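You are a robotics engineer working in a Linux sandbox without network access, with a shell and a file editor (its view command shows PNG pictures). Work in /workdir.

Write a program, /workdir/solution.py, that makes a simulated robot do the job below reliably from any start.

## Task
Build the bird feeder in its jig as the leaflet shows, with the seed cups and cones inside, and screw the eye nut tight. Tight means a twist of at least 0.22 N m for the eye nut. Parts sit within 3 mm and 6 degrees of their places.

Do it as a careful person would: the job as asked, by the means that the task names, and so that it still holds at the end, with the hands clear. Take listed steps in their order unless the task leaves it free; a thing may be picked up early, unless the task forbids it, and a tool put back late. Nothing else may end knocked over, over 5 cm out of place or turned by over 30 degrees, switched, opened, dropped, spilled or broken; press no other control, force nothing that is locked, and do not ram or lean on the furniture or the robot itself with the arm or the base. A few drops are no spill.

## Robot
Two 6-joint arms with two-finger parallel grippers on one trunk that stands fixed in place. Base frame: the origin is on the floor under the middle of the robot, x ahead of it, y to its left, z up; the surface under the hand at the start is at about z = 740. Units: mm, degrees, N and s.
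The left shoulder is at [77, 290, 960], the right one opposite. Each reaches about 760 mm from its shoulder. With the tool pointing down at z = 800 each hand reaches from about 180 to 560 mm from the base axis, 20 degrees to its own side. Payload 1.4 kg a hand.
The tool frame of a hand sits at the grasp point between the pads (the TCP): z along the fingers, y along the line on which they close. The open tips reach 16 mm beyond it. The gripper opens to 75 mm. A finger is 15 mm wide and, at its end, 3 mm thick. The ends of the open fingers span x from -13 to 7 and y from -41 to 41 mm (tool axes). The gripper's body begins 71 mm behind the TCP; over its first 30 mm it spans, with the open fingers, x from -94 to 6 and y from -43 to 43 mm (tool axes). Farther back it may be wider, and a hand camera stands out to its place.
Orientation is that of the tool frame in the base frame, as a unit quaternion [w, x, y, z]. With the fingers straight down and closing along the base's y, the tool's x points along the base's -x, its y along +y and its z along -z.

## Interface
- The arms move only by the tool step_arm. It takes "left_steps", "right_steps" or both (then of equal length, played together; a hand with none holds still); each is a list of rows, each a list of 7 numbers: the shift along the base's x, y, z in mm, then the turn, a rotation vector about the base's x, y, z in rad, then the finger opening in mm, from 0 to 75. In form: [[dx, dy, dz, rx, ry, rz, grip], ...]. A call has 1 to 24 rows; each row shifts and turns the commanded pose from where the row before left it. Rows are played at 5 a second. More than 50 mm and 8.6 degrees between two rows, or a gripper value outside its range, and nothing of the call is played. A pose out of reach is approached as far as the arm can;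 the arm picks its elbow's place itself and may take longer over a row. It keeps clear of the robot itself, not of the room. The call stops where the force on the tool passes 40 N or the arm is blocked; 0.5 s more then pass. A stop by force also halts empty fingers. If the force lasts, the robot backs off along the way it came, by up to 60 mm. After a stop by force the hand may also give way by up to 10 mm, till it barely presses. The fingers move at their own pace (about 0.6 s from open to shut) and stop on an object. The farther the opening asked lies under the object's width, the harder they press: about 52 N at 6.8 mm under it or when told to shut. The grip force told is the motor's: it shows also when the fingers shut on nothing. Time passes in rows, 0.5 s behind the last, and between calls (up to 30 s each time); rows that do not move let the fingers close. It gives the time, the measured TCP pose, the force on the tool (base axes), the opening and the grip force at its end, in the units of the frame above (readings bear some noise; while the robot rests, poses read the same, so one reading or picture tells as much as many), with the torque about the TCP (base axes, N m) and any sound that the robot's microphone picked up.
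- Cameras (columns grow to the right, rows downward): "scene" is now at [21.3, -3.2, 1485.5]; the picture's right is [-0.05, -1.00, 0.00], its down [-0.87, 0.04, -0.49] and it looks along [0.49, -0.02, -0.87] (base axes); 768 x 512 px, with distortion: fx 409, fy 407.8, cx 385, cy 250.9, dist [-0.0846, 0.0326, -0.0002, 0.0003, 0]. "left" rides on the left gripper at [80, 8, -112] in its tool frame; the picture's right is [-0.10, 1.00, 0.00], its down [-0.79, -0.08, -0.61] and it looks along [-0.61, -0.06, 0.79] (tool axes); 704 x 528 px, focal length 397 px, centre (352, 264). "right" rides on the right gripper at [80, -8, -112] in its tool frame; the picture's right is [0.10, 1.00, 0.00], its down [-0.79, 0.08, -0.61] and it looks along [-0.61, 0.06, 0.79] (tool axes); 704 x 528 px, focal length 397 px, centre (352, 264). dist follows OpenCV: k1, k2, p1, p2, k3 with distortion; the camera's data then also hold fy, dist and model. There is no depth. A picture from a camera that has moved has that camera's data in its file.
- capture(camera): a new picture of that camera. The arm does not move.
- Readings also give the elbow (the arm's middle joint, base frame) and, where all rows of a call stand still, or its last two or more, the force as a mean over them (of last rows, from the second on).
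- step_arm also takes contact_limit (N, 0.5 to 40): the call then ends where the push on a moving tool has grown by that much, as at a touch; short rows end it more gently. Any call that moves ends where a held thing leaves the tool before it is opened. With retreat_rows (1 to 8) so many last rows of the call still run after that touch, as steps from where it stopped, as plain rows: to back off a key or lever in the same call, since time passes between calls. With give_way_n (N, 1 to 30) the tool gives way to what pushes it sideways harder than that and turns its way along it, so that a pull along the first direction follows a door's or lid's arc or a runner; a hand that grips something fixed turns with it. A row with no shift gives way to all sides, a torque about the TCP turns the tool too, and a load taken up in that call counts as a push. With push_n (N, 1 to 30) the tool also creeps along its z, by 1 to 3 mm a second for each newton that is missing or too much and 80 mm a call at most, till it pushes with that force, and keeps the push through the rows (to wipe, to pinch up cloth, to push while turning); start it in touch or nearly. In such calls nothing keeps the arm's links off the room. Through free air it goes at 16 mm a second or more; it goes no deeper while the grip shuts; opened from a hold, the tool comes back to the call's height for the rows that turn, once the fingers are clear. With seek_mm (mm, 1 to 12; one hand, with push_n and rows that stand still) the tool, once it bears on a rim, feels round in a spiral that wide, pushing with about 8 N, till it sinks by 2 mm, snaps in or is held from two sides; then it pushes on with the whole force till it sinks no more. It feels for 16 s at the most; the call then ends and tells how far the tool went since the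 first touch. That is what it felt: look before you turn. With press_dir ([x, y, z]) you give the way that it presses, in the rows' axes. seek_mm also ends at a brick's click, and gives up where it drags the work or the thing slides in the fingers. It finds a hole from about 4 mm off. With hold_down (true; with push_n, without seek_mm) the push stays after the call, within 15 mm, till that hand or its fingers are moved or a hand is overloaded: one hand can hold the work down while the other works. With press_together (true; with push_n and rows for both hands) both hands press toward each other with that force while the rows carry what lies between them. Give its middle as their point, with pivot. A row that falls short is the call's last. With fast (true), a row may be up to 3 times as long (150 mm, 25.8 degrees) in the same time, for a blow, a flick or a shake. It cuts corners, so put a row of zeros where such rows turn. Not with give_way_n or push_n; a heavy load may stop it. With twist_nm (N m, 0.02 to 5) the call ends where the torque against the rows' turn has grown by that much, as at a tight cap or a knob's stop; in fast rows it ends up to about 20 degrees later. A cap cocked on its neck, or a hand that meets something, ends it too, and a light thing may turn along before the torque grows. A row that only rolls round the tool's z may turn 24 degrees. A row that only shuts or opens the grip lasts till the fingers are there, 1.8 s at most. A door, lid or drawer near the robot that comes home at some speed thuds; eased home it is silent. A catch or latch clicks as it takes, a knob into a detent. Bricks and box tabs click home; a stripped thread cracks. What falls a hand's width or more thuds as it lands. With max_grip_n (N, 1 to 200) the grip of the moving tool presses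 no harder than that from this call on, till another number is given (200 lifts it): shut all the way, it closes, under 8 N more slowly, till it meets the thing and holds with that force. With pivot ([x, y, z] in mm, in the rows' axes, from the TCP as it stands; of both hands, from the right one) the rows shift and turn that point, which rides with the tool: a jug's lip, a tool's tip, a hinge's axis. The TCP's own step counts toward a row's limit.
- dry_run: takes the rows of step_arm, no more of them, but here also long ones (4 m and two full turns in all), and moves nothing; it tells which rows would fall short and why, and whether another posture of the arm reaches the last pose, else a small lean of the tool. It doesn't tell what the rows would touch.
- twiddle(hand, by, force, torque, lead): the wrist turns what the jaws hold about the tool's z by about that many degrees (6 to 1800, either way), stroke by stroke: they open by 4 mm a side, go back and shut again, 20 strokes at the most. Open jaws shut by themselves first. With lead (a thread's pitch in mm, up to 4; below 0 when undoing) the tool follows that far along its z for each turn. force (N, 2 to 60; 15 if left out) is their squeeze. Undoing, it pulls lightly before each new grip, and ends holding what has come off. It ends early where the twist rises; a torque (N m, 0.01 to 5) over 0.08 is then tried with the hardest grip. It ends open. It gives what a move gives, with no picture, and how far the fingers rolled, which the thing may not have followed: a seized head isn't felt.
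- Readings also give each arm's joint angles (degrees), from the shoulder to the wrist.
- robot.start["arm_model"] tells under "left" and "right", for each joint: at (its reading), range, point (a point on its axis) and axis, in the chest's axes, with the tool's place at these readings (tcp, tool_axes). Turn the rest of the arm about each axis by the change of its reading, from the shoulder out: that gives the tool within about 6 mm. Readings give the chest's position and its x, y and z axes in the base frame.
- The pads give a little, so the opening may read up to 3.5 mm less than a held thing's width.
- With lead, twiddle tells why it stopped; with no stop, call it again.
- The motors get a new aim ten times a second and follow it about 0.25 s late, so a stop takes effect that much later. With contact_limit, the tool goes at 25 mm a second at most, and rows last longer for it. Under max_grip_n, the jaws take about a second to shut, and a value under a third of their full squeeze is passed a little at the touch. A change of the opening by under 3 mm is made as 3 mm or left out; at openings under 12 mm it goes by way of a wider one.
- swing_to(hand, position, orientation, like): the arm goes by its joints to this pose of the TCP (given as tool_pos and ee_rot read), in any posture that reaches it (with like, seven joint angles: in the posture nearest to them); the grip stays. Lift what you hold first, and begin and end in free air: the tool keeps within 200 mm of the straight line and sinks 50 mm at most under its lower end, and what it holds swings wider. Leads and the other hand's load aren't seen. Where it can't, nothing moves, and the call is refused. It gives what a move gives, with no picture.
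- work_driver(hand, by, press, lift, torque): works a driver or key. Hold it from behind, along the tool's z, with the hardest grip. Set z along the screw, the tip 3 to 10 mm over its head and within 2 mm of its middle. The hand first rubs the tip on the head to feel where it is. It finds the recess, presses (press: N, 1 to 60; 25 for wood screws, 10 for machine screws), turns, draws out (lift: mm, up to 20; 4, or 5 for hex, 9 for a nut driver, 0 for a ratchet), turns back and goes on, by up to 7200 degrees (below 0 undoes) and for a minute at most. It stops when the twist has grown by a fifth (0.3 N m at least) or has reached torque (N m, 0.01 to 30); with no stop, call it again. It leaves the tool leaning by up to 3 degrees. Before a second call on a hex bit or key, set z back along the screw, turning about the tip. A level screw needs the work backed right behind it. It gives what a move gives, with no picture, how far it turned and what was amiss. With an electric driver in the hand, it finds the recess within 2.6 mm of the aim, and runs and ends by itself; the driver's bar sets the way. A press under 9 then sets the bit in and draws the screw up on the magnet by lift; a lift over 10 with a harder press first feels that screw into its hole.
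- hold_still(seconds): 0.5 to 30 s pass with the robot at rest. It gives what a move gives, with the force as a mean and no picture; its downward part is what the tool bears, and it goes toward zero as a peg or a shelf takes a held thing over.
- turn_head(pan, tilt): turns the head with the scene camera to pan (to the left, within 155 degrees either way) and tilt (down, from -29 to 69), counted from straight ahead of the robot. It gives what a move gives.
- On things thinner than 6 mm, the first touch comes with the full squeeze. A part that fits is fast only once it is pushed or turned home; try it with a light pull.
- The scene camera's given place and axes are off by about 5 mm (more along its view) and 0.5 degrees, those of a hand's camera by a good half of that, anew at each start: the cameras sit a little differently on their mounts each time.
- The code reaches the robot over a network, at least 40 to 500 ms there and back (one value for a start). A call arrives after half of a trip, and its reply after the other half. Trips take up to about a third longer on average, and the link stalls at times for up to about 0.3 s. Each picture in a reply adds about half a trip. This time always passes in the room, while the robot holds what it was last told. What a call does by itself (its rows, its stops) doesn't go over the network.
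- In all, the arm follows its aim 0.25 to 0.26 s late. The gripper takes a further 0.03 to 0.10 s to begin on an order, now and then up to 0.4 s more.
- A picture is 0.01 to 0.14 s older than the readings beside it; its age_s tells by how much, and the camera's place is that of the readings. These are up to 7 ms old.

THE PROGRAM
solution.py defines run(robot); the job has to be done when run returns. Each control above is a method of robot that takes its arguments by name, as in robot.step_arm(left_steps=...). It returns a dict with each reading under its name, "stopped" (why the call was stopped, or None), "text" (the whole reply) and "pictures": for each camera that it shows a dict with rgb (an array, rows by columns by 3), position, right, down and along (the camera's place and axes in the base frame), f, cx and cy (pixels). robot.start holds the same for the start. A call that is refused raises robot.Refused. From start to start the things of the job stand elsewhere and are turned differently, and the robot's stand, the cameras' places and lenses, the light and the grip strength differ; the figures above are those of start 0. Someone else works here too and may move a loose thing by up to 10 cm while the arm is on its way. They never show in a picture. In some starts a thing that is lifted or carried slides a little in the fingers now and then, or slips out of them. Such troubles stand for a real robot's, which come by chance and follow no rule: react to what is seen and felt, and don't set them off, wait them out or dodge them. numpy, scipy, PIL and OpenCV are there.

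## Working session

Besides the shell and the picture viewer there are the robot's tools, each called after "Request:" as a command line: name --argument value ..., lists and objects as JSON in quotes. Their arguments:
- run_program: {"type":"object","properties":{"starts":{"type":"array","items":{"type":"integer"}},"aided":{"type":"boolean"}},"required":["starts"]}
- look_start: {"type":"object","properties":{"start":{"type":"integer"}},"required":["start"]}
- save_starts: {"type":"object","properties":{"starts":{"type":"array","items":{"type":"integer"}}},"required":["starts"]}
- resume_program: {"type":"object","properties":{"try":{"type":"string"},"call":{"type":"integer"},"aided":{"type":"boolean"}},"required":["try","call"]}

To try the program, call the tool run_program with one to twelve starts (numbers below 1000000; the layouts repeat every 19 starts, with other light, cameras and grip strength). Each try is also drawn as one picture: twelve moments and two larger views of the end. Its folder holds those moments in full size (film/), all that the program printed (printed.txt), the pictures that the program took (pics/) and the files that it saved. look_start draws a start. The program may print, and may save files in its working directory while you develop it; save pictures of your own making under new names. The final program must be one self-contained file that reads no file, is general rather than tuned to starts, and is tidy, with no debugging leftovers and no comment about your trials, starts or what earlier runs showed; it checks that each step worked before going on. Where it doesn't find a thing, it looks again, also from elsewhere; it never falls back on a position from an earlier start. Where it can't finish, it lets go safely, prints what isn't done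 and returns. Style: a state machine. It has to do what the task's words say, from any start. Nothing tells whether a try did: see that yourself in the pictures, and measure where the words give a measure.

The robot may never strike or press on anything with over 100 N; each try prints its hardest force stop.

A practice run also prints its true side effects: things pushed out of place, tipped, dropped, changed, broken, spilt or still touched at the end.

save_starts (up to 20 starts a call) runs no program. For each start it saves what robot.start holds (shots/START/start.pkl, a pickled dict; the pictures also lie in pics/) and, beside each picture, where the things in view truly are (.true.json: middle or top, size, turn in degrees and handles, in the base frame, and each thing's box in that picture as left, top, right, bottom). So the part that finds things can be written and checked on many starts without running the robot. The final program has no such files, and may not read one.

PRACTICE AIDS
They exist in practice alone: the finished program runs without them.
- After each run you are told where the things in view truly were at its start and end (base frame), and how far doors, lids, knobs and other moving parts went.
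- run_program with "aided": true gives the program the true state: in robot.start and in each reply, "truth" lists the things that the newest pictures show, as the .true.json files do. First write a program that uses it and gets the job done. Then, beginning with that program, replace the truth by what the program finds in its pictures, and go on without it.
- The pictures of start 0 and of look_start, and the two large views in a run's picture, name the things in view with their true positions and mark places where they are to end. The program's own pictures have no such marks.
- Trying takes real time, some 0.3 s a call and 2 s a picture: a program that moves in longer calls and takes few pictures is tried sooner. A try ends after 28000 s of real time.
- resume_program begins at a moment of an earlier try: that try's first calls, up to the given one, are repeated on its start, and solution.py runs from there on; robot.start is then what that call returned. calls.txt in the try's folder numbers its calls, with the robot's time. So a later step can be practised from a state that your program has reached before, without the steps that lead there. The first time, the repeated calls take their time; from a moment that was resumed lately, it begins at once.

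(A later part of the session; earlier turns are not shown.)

Request:
run_program --starts '[185,186,187,188,189,190,191,192,193,194,195,196]'

```text
start 185: the program ran to its end; ended at 2158 s after 1034 calls; force stops 0; side effects: none; picture: runs/030_start185/film.png
truly, at the start (base frame, mm): feeder gable middle [535.0, -275.0, 811.0], turned 0.0 degrees; feeder gable middle [535.0, -325.0, 811.0], turned 0.0 degrees; side rail middle [535.0, -380.0, 771.0], turned 0.0 degrees; side rail middle [535.0, -430.0, 771.0], turned 0.0 degrees; ridge beam middle [574.0, -534.0, 760.0], turned 43.0 degrees; roof slat middle [535.0, 17.0, 759.0], turned 0.0 degrees; roof slat middle [535.0, 77.0, 759.0], turned 0.0 degrees; roof slat middle [535.0, 137.0, 759.0], turned 0.0 degrees; roof slat middle [535.0, 197.0, 759.0], turned 0.0 degrees; ridge board middle [307.0, 243.0, 751.0], turned 90.0 degrees; perch middle [368.0, 17.0, 761.0], turned -90.0 degrees; perch middle [368.0, 59.0, 761.0], turned -90.0 degrees; perch middle [368.0, 101.0, 761.0], turned -90.0 degrees; perch middle [368.0, 143.0, 761.0], turned -90.0 degrees; seed cup middle [424.0, 335.0, 760.0], turned -57.0 degrees; seeded cone middle [354.0, -111.0, 775.0], turned 39.0 degrees
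truly, at the end (base frame, mm): feeder gable middle [496.0, -47.0, 826.0], turned -1.0 degrees; feeder gable middle [495.0, -203.0, 826.0], turned -1.0 degrees; side rail middle [557.0, -126.0, 795.0], turned 90.0 degrees; side rail middle [433.0, -124.0, 795.0], turned 89.0 degrees; ridge beam middle [495.0, -124.0, 870.0], turned 89.0 degrees; roof slat middle [443.0, -124.0, 869.0], turned -90.0 degrees; roof slat middle [547.0, -125.0, 869.0], turned 90.0 degrees; roof slat middle [517.0, -125.0, 881.0], turned 90.0 degrees; roof slat middle [474.0, -125.0, 881.0], turned -90.0 degrees; ridge board middle [495.0, -125.0, 895.0], turned 90.0 degrees; perch middle [414.0, -169.0, 767.0], turned -90.0 degrees; perch middle [415.0, -79.0, 767.0], turned -90.0 degrees; seed cup middle [463.0, -125.0, 782.0], turned -23.0 degrees; seeded cone middle [495.0, -169.0, 805.0], turned -26.0 degrees; rod collar middle [495.0, -125.0, 909.0], turned -13.0 degrees; eye nut middle [495.0, -125.0, 939.0], turned 52.0 degrees
Put in: perch.
Put in: perch.
Put in: perch.
Put in: perch.
Put in: seed cup.
Put in: seed cup.
Put in: cone.
Put in: cone.
Put in: gable.
Put in: gable.
Put in: side rail.
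Put in: side rail.
Put in: ridge beam.
Put in: roof slat.
Put in: roof slat.
Put in: roof slat.
Put in: roof slat.
Put in: ridge board.
Put in: spacer.
Put in: eye nut.
The eye nut is tight.
The bird feeder is built.

start 186: the program ran to its end; ended at 2232 s after 1053 calls; force stops 0; side effects: none; picture: runs/030_start186/film.png
truly, at the start (base frame, mm): feeder gable middle [535.0, -225.0, 811.0], turned 0.0 degrees; feeder gable middle [535.0, -275.0, 811.0], turned 0.0 degrees; side rail middle [535.0, -330.0, 771.0], turned 0.0 degrees; side rail middle [535.0, -380.0, 771.0], turned 0.0 degrees; ridge beam middle [535.0, -433.0, 770.0], turned 0.0 degrees; roof slat middle [535.0, 67.0, 759.0], turned 0.0 degrees; roof slat middle [535.0, 127.0, 759.0], turned 0.0 degrees; roof slat middle [535.0, 187.0, 759.0], turned 0.0 degrees; roof slat middle [535.0, 247.0, 759.0], turned 0.0 degrees; ridge board middle [535.0, 307.0, 764.0], turned 0.0 degrees; perch middle [367.0, 67.0, 761.0], turned -90.0 degrees; perch middle [367.0, 109.0, 761.0], turned -90.0 degrees; perch middle [368.0, 151.0, 761.0], turned -90.0 degrees; perch middle [368.0, 193.0, 761.0], turned -90.0 degrees; seed cup middle [369.0, 364.0, 755.0], turned 1.0 degrees; seeded cone middle [605.0, 7.0, 775.0], turned 7.0 degrees
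truly, at the end (base frame, mm): feeder gable middle [496.0, 4.0, 826.0], turned 0.0 degrees; feeder gable middle [495.0, -152.0, 826.0], turned 0.0 degrees; side rail middle [434.0, -74.0, 795.0], turned 90.0 degrees; side rail middle [558.0, -75.0, 795.0], turned 90.0 degrees; ridge beam middle [496.0, -75.0, 870.0], turned 90.0 degrees; roof slat middle [444.0, -74.0, 869.0], turned -90.0 degrees; roof slat middle [548.0, -75.0, 869.0], turned -90.0 degrees; roof slat middle [517.0, -75.0, 881.0], turned -90.0 degrees; roof slat middle [474.0, -74.0, 881.0], turned -90.0 degrees; ridge board middle [496.0, -74.0, 895.0], turned -90.0 degrees; perch middle [414.0, -119.0, 767.0], turned -91.0 degrees; perch middle [415.0, -29.0, 767.0], turned -91.0 degrees; seeded cone middle [495.0, -120.0, 805.0], turned 67.0 degrees; seed cup middle [463.0, -74.0, 782.0], turned -151.0 degrees; rod collar middle [496.0, -74.0, 909.0], turned -151.0 degrees; eye nut middle [495.0, -75.0, 939.0], turned -74.0 degrees
Put in: perch.
Put in: perch.
Put in: perch.
Trouble: stopped in row 12 (left hand): the held thing left the tool; the commanded pose is now the measured one.
Put in: perch.
Put in: seed cup.
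Put in: seed cup.
Put in: cone.
Put in: cone.
Put in: gable.
Put in: gable.
Trouble: the hand has no room to put in the side rail.
Put in: side rail.
Put in: side rail.
Put in: ridge beam.
Put in: roof slat.
Put in: roof slat.
Put in: roof slat.
Put in: roof slat.
Put in: ridge board.
Put in: spacer.
Put in: eye nut.
The eye nut is tight.
The bird feeder is built.

start 187: the program ran to its end; ended at 2741 s after 1166 calls; force stops 0; side effects: none; picture: runs/030_start187/film.png
truly, at the start (base frame, mm): feeder gable middle [485.0, -175.0, 811.0], turned 0.0 degrees; feeder gable middle [485.0, -225.0, 811.0], turned 0.0 degrees; side rail middle [485.0, -280.0, 771.0], turned 0.0 degrees; side rail middle [485.0, -330.0, 771.0], turned 0.0 degrees; ridge beam middle [485.0, -383.0, 770.0], turned 0.0 degrees; roof slat middle [485.0, 117.0, 759.0], turned 0.0 degrees; roof slat middle [485.0, 177.0, 759.0], turned 0.0 degrees; roof slat middle [485.0, 237.0, 759.0], turned 0.0 degrees; roof slat middle [485.0, 297.0, 759.0], turned 0.0 degrees; ridge board middle [485.0, 357.0, 764.0], turned 0.0 degrees; perch middle [317.0, 117.0, 761.0], turned -90.0 degrees; perch middle [317.0, 159.0, 761.0], turned -90.0 degrees; perch middle [317.0, 201.0, 761.0], turned -90.0 degrees; perch middle [317.0, 243.0, 761.0], turned -90.0 degrees; seed cup middle [434.0, 432.0, 760.0], turned 160.0 degrees; seeded cone middle [331.0, -160.0, 775.0], turned -150.0 degrees
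truly, at the end (base frame, mm): feeder gable middle [446.0, 54.0, 826.0], turned 0.0 degrees; feeder gable middle [445.0, -102.0, 826.0], turned 0.0 degrees; side rail middle [508.0, -24.0, 795.0], turned 90.0 degrees; side rail middle [384.0, -24.0, 795.0], turned 90.0 degrees; roof slat middle [394.0, -24.0, 869.0], turned -90.0 degrees; roof slat middle [498.0, -24.0, 869.0], turned -90.0 degrees; roof slat middle [467.0, -24.0, 881.0], turned -90.0 degrees; roof slat middle [424.0, -24.0, 881.0], turned -90.0 degrees; ridge board middle [446.0, -23.0, 895.0], turned -90.0 degrees; perch middle [526.0, -70.0, 767.0], turned -91.0 degrees; perch middle [364.0, -68.0, 767.0], turned -91.0 degrees; perch middle [365.0, 22.0, 767.0], turned -91.0 degrees; seed cup middle [413.0, -24.0, 782.0], turned 96.0 degrees; rod collar middle [446.0, -24.0, 909.0], turned -59.0 degrees; eye nut middle [445.0, -24.0, 939.0], turned 55.0 degrees
Put in: perch.
Put in: perch.
Put in: perch.
Put in: perch.
Put in: seed cup.
Put in: seed cup.
Put in: cone.
Put in: cone.
Put in: gable.
Put in: gable.
Put in: side rail.
Put in: side rail.
Trouble: the ridge beam did not go in.
Trouble: the ridge beam did not go in.
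Put in: ridge beam.
Put in: roof slat.
Put in: roof slat.
Put in: roof slat.
Put in: roof slat.
Put in: ridge board.
Put in: spacer.
Put in: eye nut.
The eye nut is tight.
The bird feeder is built.

start 188: the program ran to its end; ended at 2052 s after 992 calls; force stops 0; side effects: none; picture: runs/030_start188/film.png
truly, at the start (base frame, mm): feeder gable middle [435.0, -125.0, 811.0], turned 0.0 degrees; feeder gable middle [435.0, -175.0, 811.0], turned 0.0 degrees; side rail middle [435.0, -230.0, 771.0], turned 0.0 degrees; side rail middle [435.0, -280.0, 771.0], turned 0.0 degrees; ridge beam middle [435.0, -333.0, 770.0], turned 0.0 degrees; roof slat middle [435.0, 167.0, 759.0], turned 0.0 degrees; roof slat middle [435.0, 227.0, 759.0], turned 0.0 degrees; roof slat middle [435.0, 287.0, 759.0], turned 0.0 degrees; roof slat middle [435.0, 347.0, 759.0], turned 0.0 degrees; ridge board middle [496.0, 475.0, 752.0], turned -149.0 degrees; perch middle [267.0, 167.0, 761.0], turned -90.0 degrees; perch middle [267.0, 209.0, 761.0], turned -90.0 degrees; perch middle [267.0, 251.0, 761.0], turned -90.0 degrees; perch middle [267.0, 293.0, 761.0], turned -90.0 degrees; seed cup middle [319.0, 508.0, 760.0], turned -148.0 degrees; seeded cone middle [258.0, -26.0, 775.0], turned -174.0 degrees
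truly, at the end (base frame, mm): feeder gable middle [395.0, 103.0, 826.0], turned 0.0 degrees; feeder gable middle [395.0, -53.0, 826.0], turned 0.0 degrees; side rail middle [333.0, 25.0, 795.0], turned 90.0 degrees; roof slat middle [343.0, 25.0, 869.0], turned -90.0 degrees; roof slat middle [447.0, 24.0, 869.0], turned -90.0 degrees; roof slat middle [416.0, 24.0, 881.0], turned -90.0 degrees; roof slat middle [374.0, 24.0, 881.0], turned -90.0 degrees; ridge board middle [395.0, 24.0, 895.0], turned 90.0 degrees; perch middle [315.0, -20.0, 767.0], turned -91.0 degrees; perch middle [315.0, 70.0, 767.0], turned -91.0 degrees; seed cup middle [363.0, 25.0, 782.0], turned -39.0 degrees; rod collar middle [395.0, 24.0, 909.0], turned -69.0 degrees; eye nut middle [395.0, 25.0, 939.0], turned 14.0 degrees
Put in: perch.
Put in: perch.
Put in: perch.
Put in: perch.
Put in: seed cup.
Put in: seed cup.
Put in: cone.
Put in: cone.
Put in: gable.
Put in: gable.
Put in: side rail.
Put in: side rail.
Put in: ridge beam.
Put in: roof slat.
Put in: roof slat.
Put in: roof slat.
Put in: roof slat.
Put in: ridge board.
Trouble: the spacer is not seen where it should lie.
Put in: spacer.
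Put in: eye nut.
The eye nut is tight.
The bird feeder is built.

start 189: the program ran to its end; ended at 2412 s after 1035 calls; force stops 0; side effects: none; picture: runs/030_start189/film.png
truly, at the start (base frame, mm): feeder gable middle [485.0, -75.0, 811.0], turned 0.0 degrees; feeder gable middle [485.0, -125.0, 811.0], turned 0.0 degrees; side rail middle [485.0, -180.0, 771.0], turned 0.0 degrees; side rail middle [485.0, -230.0, 771.0], turned 0.0 degrees; ridge beam middle [485.0, -283.0, 770.0], turned 0.0 degrees; roof slat middle [485.0, 217.0, 759.0], turned 0.0 degrees; roof slat middle [485.0, 277.0, 759.0], turned 0.0 degrees; roof slat middle [485.0, 337.0, 759.0], turned 0.0 degrees; roof slat middle [485.0, 397.0, 759.0], turned 0.0 degrees; ridge board middle [478.0, 527.0, 751.0], turned -25.0 degrees; perch middle [318.0, 217.0, 761.0], turned -90.0 degrees; perch middle [318.0, 259.0, 761.0], turned -90.0 degrees; perch middle [318.0, 301.0, 761.0], turned -90.0 degrees; perch middle [318.0, 343.0, 761.0], turned -90.0 degrees; seed cup middle [277.0, 554.0, 760.0], turned 15.0 degrees; seeded cone middle [297.0, 9.0, 775.0], turned 146.0 degrees
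truly, at the end (base frame, mm): feeder gable middle [446.0, 153.0, 826.0], turned 0.0 degrees; feeder gable middle [445.0, -3.0, 826.0], turned 0.0 degrees; side rail middle [384.0, 75.0, 795.0], turned 90.0 degrees; roof slat middle [394.0, 75.0, 869.0], turned -90.0 degrees; roof slat middle [497.0, 75.0, 869.0], turned -90.0 degrees; roof slat middle [466.0, 75.0, 881.0], turned -90.0 degrees; roof slat middle [424.0, 75.0, 881.0], turned -90.0 degrees; ridge board middle [445.0, 76.0, 895.0], turned -90.0 degrees; perch middle [365.0, 120.0, 767.0], turned -91.0 degrees; perch middle [365.0, 31.0, 767.0], turned -91.0 degrees; seed cup middle [413.0, 75.0, 782.0], turned 130.0 degrees; rod collar middle [445.0, 76.0, 909.0], turned -72.0 degrees; eye nut middle [445.0, 75.0, 939.0], turned -1.0 degrees
Put in: perch.
Put in: perch.
Put in: perch.
Put in: perch.
Trouble: the seed cup is not seen where it should lie.
Put in: seed cup.
Put in: seed cup.
Put in: cone.
Put in: cone.
Put in: gable.
Put in: gable.
Put in: side rail.
Put in: side rail.
Put in: ridge beam.
Put in: roof slat.
Put in: roof slat.
Put in: roof slat.
Put in: roof slat.
Put in: ridge board.
Put in: spacer.
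Put in: eye nut.
The eye nut is tight.
The bird feeder is built.

start 190: the program ran to its end; ended at 953 s after 437 calls; force stops 0; side effects: none; picture: runs/030_start190/film.png
truly, at the start (base frame, mm): feeder gable middle [485.0, -225.0, 811.0], turned 0.0 degrees; feeder gable middle [485.0, -275.0, 811.0], turned 0.0 degrees; side rail middle [485.0, -330.0, 771.0], turned 0.0 degrees; side rail middle [485.0, -380.0, 771.0], turned 0.0 degrees; ridge beam middle [485.0, -433.0, 770.0], turned 0.0 degrees; roof slat middle [485.0, 67.0, 759.0], turned 0.0 degrees; roof slat middle [485.0, 127.0, 759.0], turned 0.0 degrees; roof slat middle [485.0, 187.0, 759.0], turned 0.0 degrees; roof slat middle [485.0, 247.0, 759.0], turned 0.0 degrees; ridge board middle [436.0, 391.0, 756.0], turned 74.0 degrees; perch middle [317.0, 67.0, 761.0], turned -90.0 degrees; perch middle [317.0, 109.0, 761.0], turned -90.0 degrees; perch middle [317.0, 151.0, 761.0], turned -90.0 degrees; perch middle [317.0, 193.0, 761.0], turned -90.0 degrees; seed cup middle [285.0, 396.0, 760.0], turned -136.0 degrees; seeded cone middle [278.0, -449.0, 775.0], turned -178.0 degrees
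truly, at the end (base frame, mm): feeder gable middle [445.0, 3.0, 826.0], turned 0.0 degrees; feeder gable middle [487.0, -177.0, 793.0], turned 0.0 degrees; side rail middle [485.0, -330.0, 771.0], turned 0.0 degrees; side rail middle [485.0, -380.0, 771.0], turned 0.0 degrees; ridge beam middle [485.0, -433.0, 770.0], turned 0.0 degrees; roof slat middle [485.0, 67.0, 759.0], turned 0.0 degrees; roof slat middle [485.0, 127.0, 759.0], turned 0.0 degrees; roof slat middle [485.0, 187.0, 759.0], turned 0.0 degrees; roof slat middle [485.0, 247.0, 759.0], turned 0.0 degrees; ridge board middle [436.0, 391.0, 756.0], turned 74.0 degrees; perch middle [525.0, -120.0, 767.0], turned -91.0 degrees; perch middle [525.0, -30.0, 767.0], turned -90.0 degrees; perch middle [366.0, -119.0, 767.0], turned -90.0 degrees; perch middle [366.0, -30.0, 767.0], turned -90.0 degrees; seed cup middle [413.0, -75.0, 782.0], turned -5.0 degrees; seeded cone middle [445.0, -29.0, 805.0], turned 6.0 degrees
Put in: perch.
Put in: perch.
Put in: perch.
Put in: perch.
Put in: seed cup.
Put in: seed cup.
Put in: cone.
Put in: cone.
Put in: gable.
Trouble: stopped in row 6 (right hand): the held thing left the tool; the commanded pose is now the measured one.
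Trouble: no gable is in sight.
Trouble: no way was found to take the gable.
Trouble: no way was found to take the gable.
Trouble: no way was found to take the gable.
Trouble: no way was found to take the gable.
Trouble: no way was found to take the gable.
Trouble: no way was found to take the gable.
Trouble: no way was found to take the gable.
Not done: put in the gable; put in the side rail; put in the side rail; put in the ridge beam; put in the roof slat; put in the roof slat; put in the roof slat; put in the roof slat; put in the ridge board; put in the spacer; put in the eye nut; tighten the eye nut.

start 191: the program ran to its end; ended at 2321 s after 1054 calls; force stops 0; side effects: none; picture: runs/030_start191/film.png
truly, at the start (base frame, mm): feeder gable middle [535.0, -175.0, 811.0], turned 0.0 degrees; feeder gable middle [535.0, -225.0, 811.0], turned 0.0 degrees; side rail middle [535.0, -280.0, 771.0], turned 0.0 degrees; side rail middle [535.0, -330.0, 771.0], turned 0.0 degrees; ridge beam middle [535.0, -383.0, 770.0], turned 0.0 degrees; roof slat middle [535.0, 117.0, 759.0], turned 0.0 degrees; roof slat middle [535.0, 177.0, 759.0], turned 0.0 degrees; roof slat middle [535.0, 237.0, 759.0], turned 0.0 degrees; roof slat middle [535.0, 297.0, 759.0], turned 0.0 degrees; ridge board middle [476.0, 427.0, 752.0], turned -146.0 degrees; perch middle [367.0, 117.0, 761.0], turned -90.0 degrees; perch middle [367.0, 159.0, 761.0], turned -90.0 degrees; perch middle [367.0, 201.0, 761.0], turned -90.0 degrees; perch middle [367.0, 243.0, 761.0], turned -90.0 degrees; seed cup middle [372.0, -22.0, 768.0], turned -47.0 degrees; seeded cone middle [341.0, 52.0, 775.0], turned 55.0 degrees
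truly, at the end (base frame, mm): feeder gable middle [496.0, 53.0, 826.0], turned 0.0 degrees; feeder gable middle [495.0, -103.0, 826.0], turned 0.0 degrees; side rail middle [558.0, -25.0, 795.0], turned 90.0 degrees; side rail middle [434.0, -24.0, 795.0], turned 90.0 degrees; roof slat middle [443.0, -24.0, 869.0], turned -90.0 degrees; roof slat middle [547.0, -25.0, 869.0], turned -90.0 degrees; roof slat middle [517.0, -25.0, 881.0], turned -90.0 degrees; roof slat middle [474.0, -25.0, 881.0], turned -90.0 degrees; ridge board middle [496.0, -25.0, 895.0], turned 90.0 degrees; perch middle [414.0, -69.0, 767.0], turned -91.0 degrees; perch middle [415.0, 21.0, 767.0], turned -90.0 degrees; seed cup middle [463.0, -25.0, 782.0], turned 91.0 degrees; rod collar middle [495.0, -25.0, 909.0], turned 78.0 degrees; eye nut middle [495.0, -25.0, 939.0], turned 22.0 degrees
Put in: perch.
Trouble: the perch is not seen where it should be.
Put in: perch.
Put in: perch.
Put in: perch.
Put in: seed cup.
Put in: seed cup.
Put in: cone.
Put in: cone.
Put in: gable.
Put in: gable.
Put in: side rail.
Put in: side rail.
Put in: ridge beam.
Put in: roof slat.
Put in: roof slat.
Put in: roof slat.
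Put in: roof slat.
Put in: ridge board.
Put in: spacer.
Put in: eye nut.
The eye nut is tight.
The bird feeder is built.

start 192: the program ran to its end; ended at 1831 s after 909 calls; force stops 0; side effects: none; picture: runs/030_start192/film.png
truly, at the start (base frame, mm): feeder gable middle [485.0, -225.0, 811.0], turned 0.0 degrees; feeder gable middle [485.0, -275.0, 811.0], turned 0.0 degrees; side rail middle [485.0, -330.0, 771.0], turned 0.0 degrees; side rail middle [485.0, -380.0, 771.0], turned 0.0 degrees; ridge beam middle [485.0, -433.0, 770.0], turned 0.0 degrees; roof slat middle [485.0, 67.0, 759.0], turned 0.0 degrees; roof slat middle [485.0, 127.0, 759.0], turned 0.0 degrees; roof slat middle [485.0, 187.0, 759.0], turned 0.0 degrees; roof slat middle [485.0, 247.0, 759.0], turned 0.0 degrees; ridge board middle [484.0, 363.0, 757.0], turned 133.0 degrees; perch middle [318.0, 67.0, 761.0], turned -90.0 degrees; perch middle [318.0, 109.0, 761.0], turned -90.0 degrees; perch middle [318.0, 151.0, 761.0], turned -90.0 degrees; perch middle [318.0, 193.0, 761.0], turned -90.0 degrees; seed cup middle [356.0, 376.0, 755.0], turned 179.0 degrees; seeded cone middle [263.0, 8.0, 775.0], turned -99.0 degrees
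truly, at the end (base frame, mm): feeder gable middle [446.0, 3.0, 826.0], turned 0.0 degrees; feeder gable middle [445.0, -152.0, 826.0], turned 0.0 degrees; side rail middle [507.0, -75.0, 795.0], turned 90.0 degrees; side rail middle [384.0, -74.0, 795.0], turned 90.0 degrees; roof slat middle [393.0, -74.0, 869.0], turned -90.0 degrees; roof slat middle [497.0, -75.0, 869.0], turned 90.0 degrees; roof slat middle [467.0, -75.0, 881.0], turned -90.0 degrees; roof slat middle [424.0, -74.0, 881.0], turned -90.0 degrees; ridge board middle [445.0, -75.0, 895.0], turned 90.0 degrees; perch middle [365.0, -119.0, 767.0], turned -90.0 degrees; perch middle [365.0, -29.0, 767.0], turned -90.0 degrees; seed cup middle [413.0, -74.0, 782.0], turned -66.0 degrees; rod collar middle [445.0, -75.0, 909.0], turned 102.0 degrees; eye nut middle [445.0, -75.0, 939.0], turned 59.0 degrees
Put in: perch.
Put in: perch.
Put in: perch.
Put in: perch.
Put in: seed cup.
Put in: seed cup.
Put in: cone.
Put in: cone.
Put in: gable.
Put in: gable.
Put in: side rail.
Put in: side rail.
Put in: ridge beam.
Put in: roof slat.
Put in: roof slat.
Put in: roof slat.
Put in: roof slat.
Put in: ridge board.
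Put in: spacer.
Put in: eye nut.
The eye nut is tight.
The bird feeder is built.

start 193: the program ran to its end; ended at 2362 s after 1055 calls; force stops 0; side effects: none; picture: runs/030_start193/film.png
truly, at the start (base frame, mm): feeder gable middle [485.0, -175.0, 811.0], turned 0.0 degrees; feeder gable middle [485.0, -225.0, 811.0], turned 0.0 degrees; side rail middle [485.0, -280.0, 771.0], turned 0.0 degrees; side rail middle [485.0, -330.0, 771.0], turned 0.0 degrees; ridge beam middle [465.0, -425.0, 760.0], turned 162.0 degrees; roof slat middle [485.0, 117.0, 759.0], turned 0.0 degrees; roof slat middle [485.0, 177.0, 759.0], turned 0.0 degrees; roof slat middle [485.0, 237.0, 759.0], turned 0.0 degrees; roof slat middle [485.0, 297.0, 759.0], turned 0.0 degrees; ridge board middle [518.0, 428.0, 753.0], turned 89.0 degrees; perch middle [317.0, 117.0, 761.0], turned -90.0 degrees; perch middle [317.0, 159.0, 761.0], turned -90.0 degrees; perch middle [317.0, 201.0, 761.0], turned -90.0 degrees; perch middle [317.0, 243.0, 761.0], turned -90.0 degrees; seed cup middle [444.0, 458.0, 760.0], turned 61.0 degrees; seeded cone middle [354.0, -159.0, 775.0], turned 61.0 degrees
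truly, at the end (base frame, mm): feeder gable middle [446.0, 54.0, 826.0], turned 0.0 degrees; feeder gable middle [446.0, -102.0, 826.0], turned 0.0 degrees; side rail middle [508.0, -24.0, 795.0], turned 90.0 degrees; side rail middle [384.0, -24.0, 795.0], turned 90.0 degrees; roof slat middle [394.0, -24.0, 869.0], turned -90.0 degrees; roof slat middle [498.0, -24.0, 869.0], turned -90.0 degrees; roof slat middle [467.0, -24.0, 881.0], turned -90.0 degrees; roof slat middle [424.0, -24.0, 881.0], turned -90.0 degrees; ridge board middle [446.0, -24.0, 895.0], turned -90.0 degrees; perch middle [526.0, -70.0, 767.0], turned -90.0 degrees; perch middle [365.0, -69.0, 767.0], turned -91.0 degrees; perch middle [366.0, 21.0, 767.0], turned -89.0 degrees; seed cup middle [414.0, -24.0, 782.0], turned -180.0 degrees; rod collar middle [446.0, -24.0, 909.0], turned 40.0 degrees; eye nut middle [446.0, -24.0, 939.0], turned 22.0 degrees
Put in: perch.
Put in: perch.
Put in: perch.
Put in: perch.
Put in: seed cup.
Put in: seed cup.
Trouble: stopped in row 1 (right hand): the held thing left the tool; the commanded pose is now the measured one.
Put in: cone.
Put in: cone.
Put in: gable.
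Put in: gable.
Put in: side rail.
Put in: side rail.
Trouble: stopped in row 5 (right hand): the held thing left the tool; the commanded pose is now the measured one.
Put in: ridge beam.
Put in: roof slat.
Put in: roof slat.
Put in: roof slat.
Put in: roof slat.
Put in: ridge board.
Put in: spacer.
Trouble: stopped in row 5 (right hand): the held thing left the tool; the commanded pose is now the measured one.
Put in: eye nut.
The eye nut is tight.
The bird feeder is built.

start 194: the program ran to its end; ended at 1973 s after 915 calls; force stops 0; side effects: none; picture: runs/030_start194/film.png
truly, at the start (base frame, mm): feeder gable middle [535.0, -275.0, 811.0], turned 0.0 degrees; feeder gable middle [535.0, -325.0, 811.0], turned 0.0 degrees; side rail middle [535.0, -380.0, 771.0], turned 0.0 degrees; side rail middle [535.0, -430.0, 771.0], turned 0.0 degrees; ridge beam middle [535.0, -483.0, 770.0], turned 0.0 degrees; roof slat middle [535.0, 17.0, 759.0], turned 0.0 degrees; roof slat middle [535.0, 77.0, 759.0], turned 0.0 degrees; roof slat middle [535.0, 137.0, 759.0], turned 0.0 degrees; roof slat middle [535.0, 197.0, 759.0], turned 0.0 degrees; ridge board middle [595.0, 278.0, 758.0], turned 12.0 degrees; perch middle [367.0, 17.0, 761.0], turned -90.0 degrees; perch middle [367.0, 59.0, 761.0], turned -90.0 degrees; perch middle [367.0, 101.0, 761.0], turned -90.0 degrees; perch middle [367.0, 143.0, 761.0], turned -90.0 degrees; seed cup middle [321.0, 359.0, 760.0], turned -157.0 degrees; seeded cone middle [320.0, -228.0, 775.0], turned -35.0 degrees
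truly, at the end (base frame, mm): feeder gable middle [495.0, -46.0, 826.0], turned 0.0 degrees; feeder gable middle [494.0, -203.0, 826.0], turned 0.0 degrees; side rail middle [556.0, -125.0, 795.0], turned 90.0 degrees; side rail middle [432.0, -124.0, 795.0], turned 90.0 degrees; ridge beam middle [494.0, -124.0, 870.0], turned 90.0 degrees; roof slat middle [443.0, -124.0, 869.0], turned -90.0 degrees; roof slat middle [546.0, -125.0, 869.0], turned 90.0 degrees; roof slat middle [516.0, -125.0, 881.0], turned 90.0 degrees; roof slat middle [473.0, -124.0, 881.0], turned -90.0 degrees; ridge board middle [494.0, -124.0, 895.0], turned -90.0 degrees; perch middle [414.0, -169.0, 767.0], turned -90.0 degrees; perch middle [415.0, -80.0, 767.0], turned -90.0 degrees; seed cup middle [462.0, -125.0, 782.0], turned -127.0 degrees; seeded cone middle [494.0, -170.0, 805.0], turned 3.0 degrees; rod collar middle [494.0, -124.0, 909.0], turned 30.0 degrees; eye nut middle [495.0, -125.0, 939.0], turned 51.0 degrees
Put in: perch.
Put in: perch.
Put in: perch.
Put in: perch.
Put in: seed cup.
Put in: seed cup.
Put in: cone.
Put in: cone.
Put in: gable.
Put in: gable.
Put in: side rail.
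Put in: side rail.
Put in: ridge beam.
Put in: roof slat.
Put in: roof slat.
Put in: roof slat.
Put in: roof slat.
Put in: ridge board.
Put in: spacer.
Put in: eye nut.
The eye nut is tight.
The bird feeder is built.

start 195: the program ran to its end; ended at 2094 s after 933 calls; force stops 0; side effects: none; picture: runs/030_start195/film.png
truly, at the start (base frame, mm): feeder gable middle [435.0, -75.0, 811.0], turned 0.0 degrees; feeder gable middle [435.0, -125.0, 811.0], turned 0.0 degrees; side rail middle [435.0, -180.0, 771.0], turned 0.0 degrees; side rail middle [435.0, -230.0, 771.0], turned 0.0 degrees; ridge beam middle [435.0, -283.0, 770.0], turned 0.0 degrees; roof slat middle [435.0, 217.0, 759.0], turned 0.0 degrees; roof slat middle [435.0, 277.0, 759.0], turned 0.0 degrees; roof slat middle [435.0, 337.0, 759.0], turned 0.0 degrees; roof slat middle [435.0, 397.0, 759.0], turned 0.0 degrees; ridge board middle [515.0, 514.0, 748.0], turned 177.0 degrees; perch middle [267.0, 217.0, 761.0], turned -90.0 degrees; perch middle [267.0, 259.0, 761.0], turned -90.0 degrees; perch middle [267.0, 301.0, 761.0], turned -90.0 degrees; perch middle [267.0, 343.0, 761.0], turned -90.0 degrees; seed cup middle [321.0, 560.0, 760.0], turned -58.0 degrees; seeded cone middle [238.0, 126.0, 775.0], turned 168.0 degrees
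truly, at the end (base frame, mm): feeder gable middle [396.0, 153.0, 826.0], turned 0.0 degrees; feeder gable middle [395.0, -3.0, 826.0], turned 0.0 degrees; side rail middle [334.0, 75.0, 795.0], turned 90.0 degrees; roof slat middle [343.0, 75.0, 869.0], turned -90.0 degrees; roof slat middle [447.0, 75.0, 869.0], turned -90.0 degrees; roof slat middle [417.0, 75.0, 881.0], turned -90.0 degrees; roof slat middle [375.0, 75.0, 881.0], turned -90.0 degrees; ridge board middle [395.0, 75.0, 895.0], turned 90.0 degrees; perch middle [315.0, 31.0, 767.0], turned -91.0 degrees; perch middle [315.0, 120.0, 767.0], turned -90.0 degrees; seed cup middle [363.0, 76.0, 782.0], turned -147.0 degrees; rod collar middle [396.0, 75.0, 909.0], turned -130.0 degrees; eye nut middle [395.0, 75.0, 939.0], turned 31.0 degrees
Put in: perch.
Put in: perch.
Put in: perch.
Trouble: the cone is not seen where it should lie.
Put in: perch.
Put in: seed cup.
Put in: seed cup.
Put in: cone.
Put in: cone.
Put in: gable.
Put in: gable.
Put in: side rail.
Put in: side rail.
Put in: ridge beam.
Put in: roof slat.
Put in: roof slat.
Put in: roof slat.
Put in: roof slat.
Put in: ridge board.
Put in: spacer.
Put in: eye nut.
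The eye nut is tight.
The bird feeder is built.

start 196: the program ran to its end; ended at 1276 s after 474 calls; force stops 0; side effects: none; picture: runs/030_start196/film.png
truly, at the start (base frame, mm): feeder gable middle [485.0, -75.0, 811.0], turned 0.0 degrees; feeder gable middle [485.0, -125.0, 811.0], turned 0.0 degrees; side rail middle [485.0, -180.0, 771.0], turned 0.0 degrees; side rail middle [485.0, -230.0, 771.0], turned 0.0 degrees; ridge beam middle [485.0, -283.0, 770.0], turned 0.0 degrees; roof slat middle [485.0, 217.0, 759.0], turned 0.0 degrees; roof slat middle [485.0, 277.0, 759.0], turned 0.0 degrees; roof slat middle [485.0, 337.0, 759.0], turned 0.0 degrees; roof slat middle [485.0, 397.0, 759.0], turned 0.0 degrees; ridge board middle [455.0, 530.0, 756.0], turned 62.0 degrees; perch middle [318.0, 217.0, 761.0], turned -90.0 degrees; perch middle [318.0, 259.0, 761.0], turned -90.0 degrees; perch middle [317.0, 301.0, 761.0], turned -90.0 degrees; perch middle [317.0, 343.0, 761.0], turned -90.0 degrees; seeded cone middle [339.0, -115.0, 775.0], turned -117.0 degrees; seed cup middle [239.0, 428.0, 760.0], turned -124.0 degrees
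truly, at the end (base frame, mm): feeder gable middle [485.0, -75.0, 811.0], turned 0.0 degrees; feeder gable middle [485.0, -125.0, 811.0], turned 0.0 degrees; side rail middle [485.0, -180.0, 771.0], turned 0.0 degrees; side rail middle [485.0, -230.0, 771.0], turned 0.0 degrees; ridge beam middle [485.0, -283.0, 770.0], turned 0.0 degrees; roof slat middle [485.0, 217.0, 759.0], turned 0.0 degrees; roof slat middle [485.0, 277.0, 759.0], turned 0.0 degrees; roof slat middle [485.0, 337.0, 759.0], turned 0.0 degrees; roof slat middle [485.0, 397.0, 759.0], turned 0.0 degrees; ridge board middle [455.0, 530.0, 756.0], turned 62.0 degrees; perch middle [525.0, 30.0, 767.0], turned -90.0 degrees; perch middle [525.0, 120.0, 767.0], turned -90.0 degrees; perch middle [366.0, 30.0, 767.0], turned -90.0 degrees; perch middle [366.0, 120.0, 767.0], turned -89.0 degrees; seed cup middle [669.0, 581.0, 760.0], turned 164.0 degrees; seeded cone middle [339.0, -115.0, 775.0], turned -117.0 degrees
Put in: perch.
Put in: perch.
Put in: perch.
Put in: perch.
Put in: seed cup.
Trouble: the seed cup is not seen where it should lie.
Trouble: no seed cup is in sight.
Trouble: no seed cup is in sight.
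Trouble: no seed cup is in sight.
Trouble: no seed cup is in sight.
Trouble: no seed cup is in sight.
Trouble: no seed cup is in sight.
Trouble: no seed cup is in sight.
Trouble: no seed cup is in sight.
Not done: put in the seed cup; put in the cone; put in the cone; put in the gable; put in the gable; put in the side rail; put in the side rail; put in the ridge beam; put in the roof slat; put in the roof slat; put in the roof slat; put in the roof slat; put in the ridge board; put in the spacer; put in the eye nut; tighten the eye nut.
```

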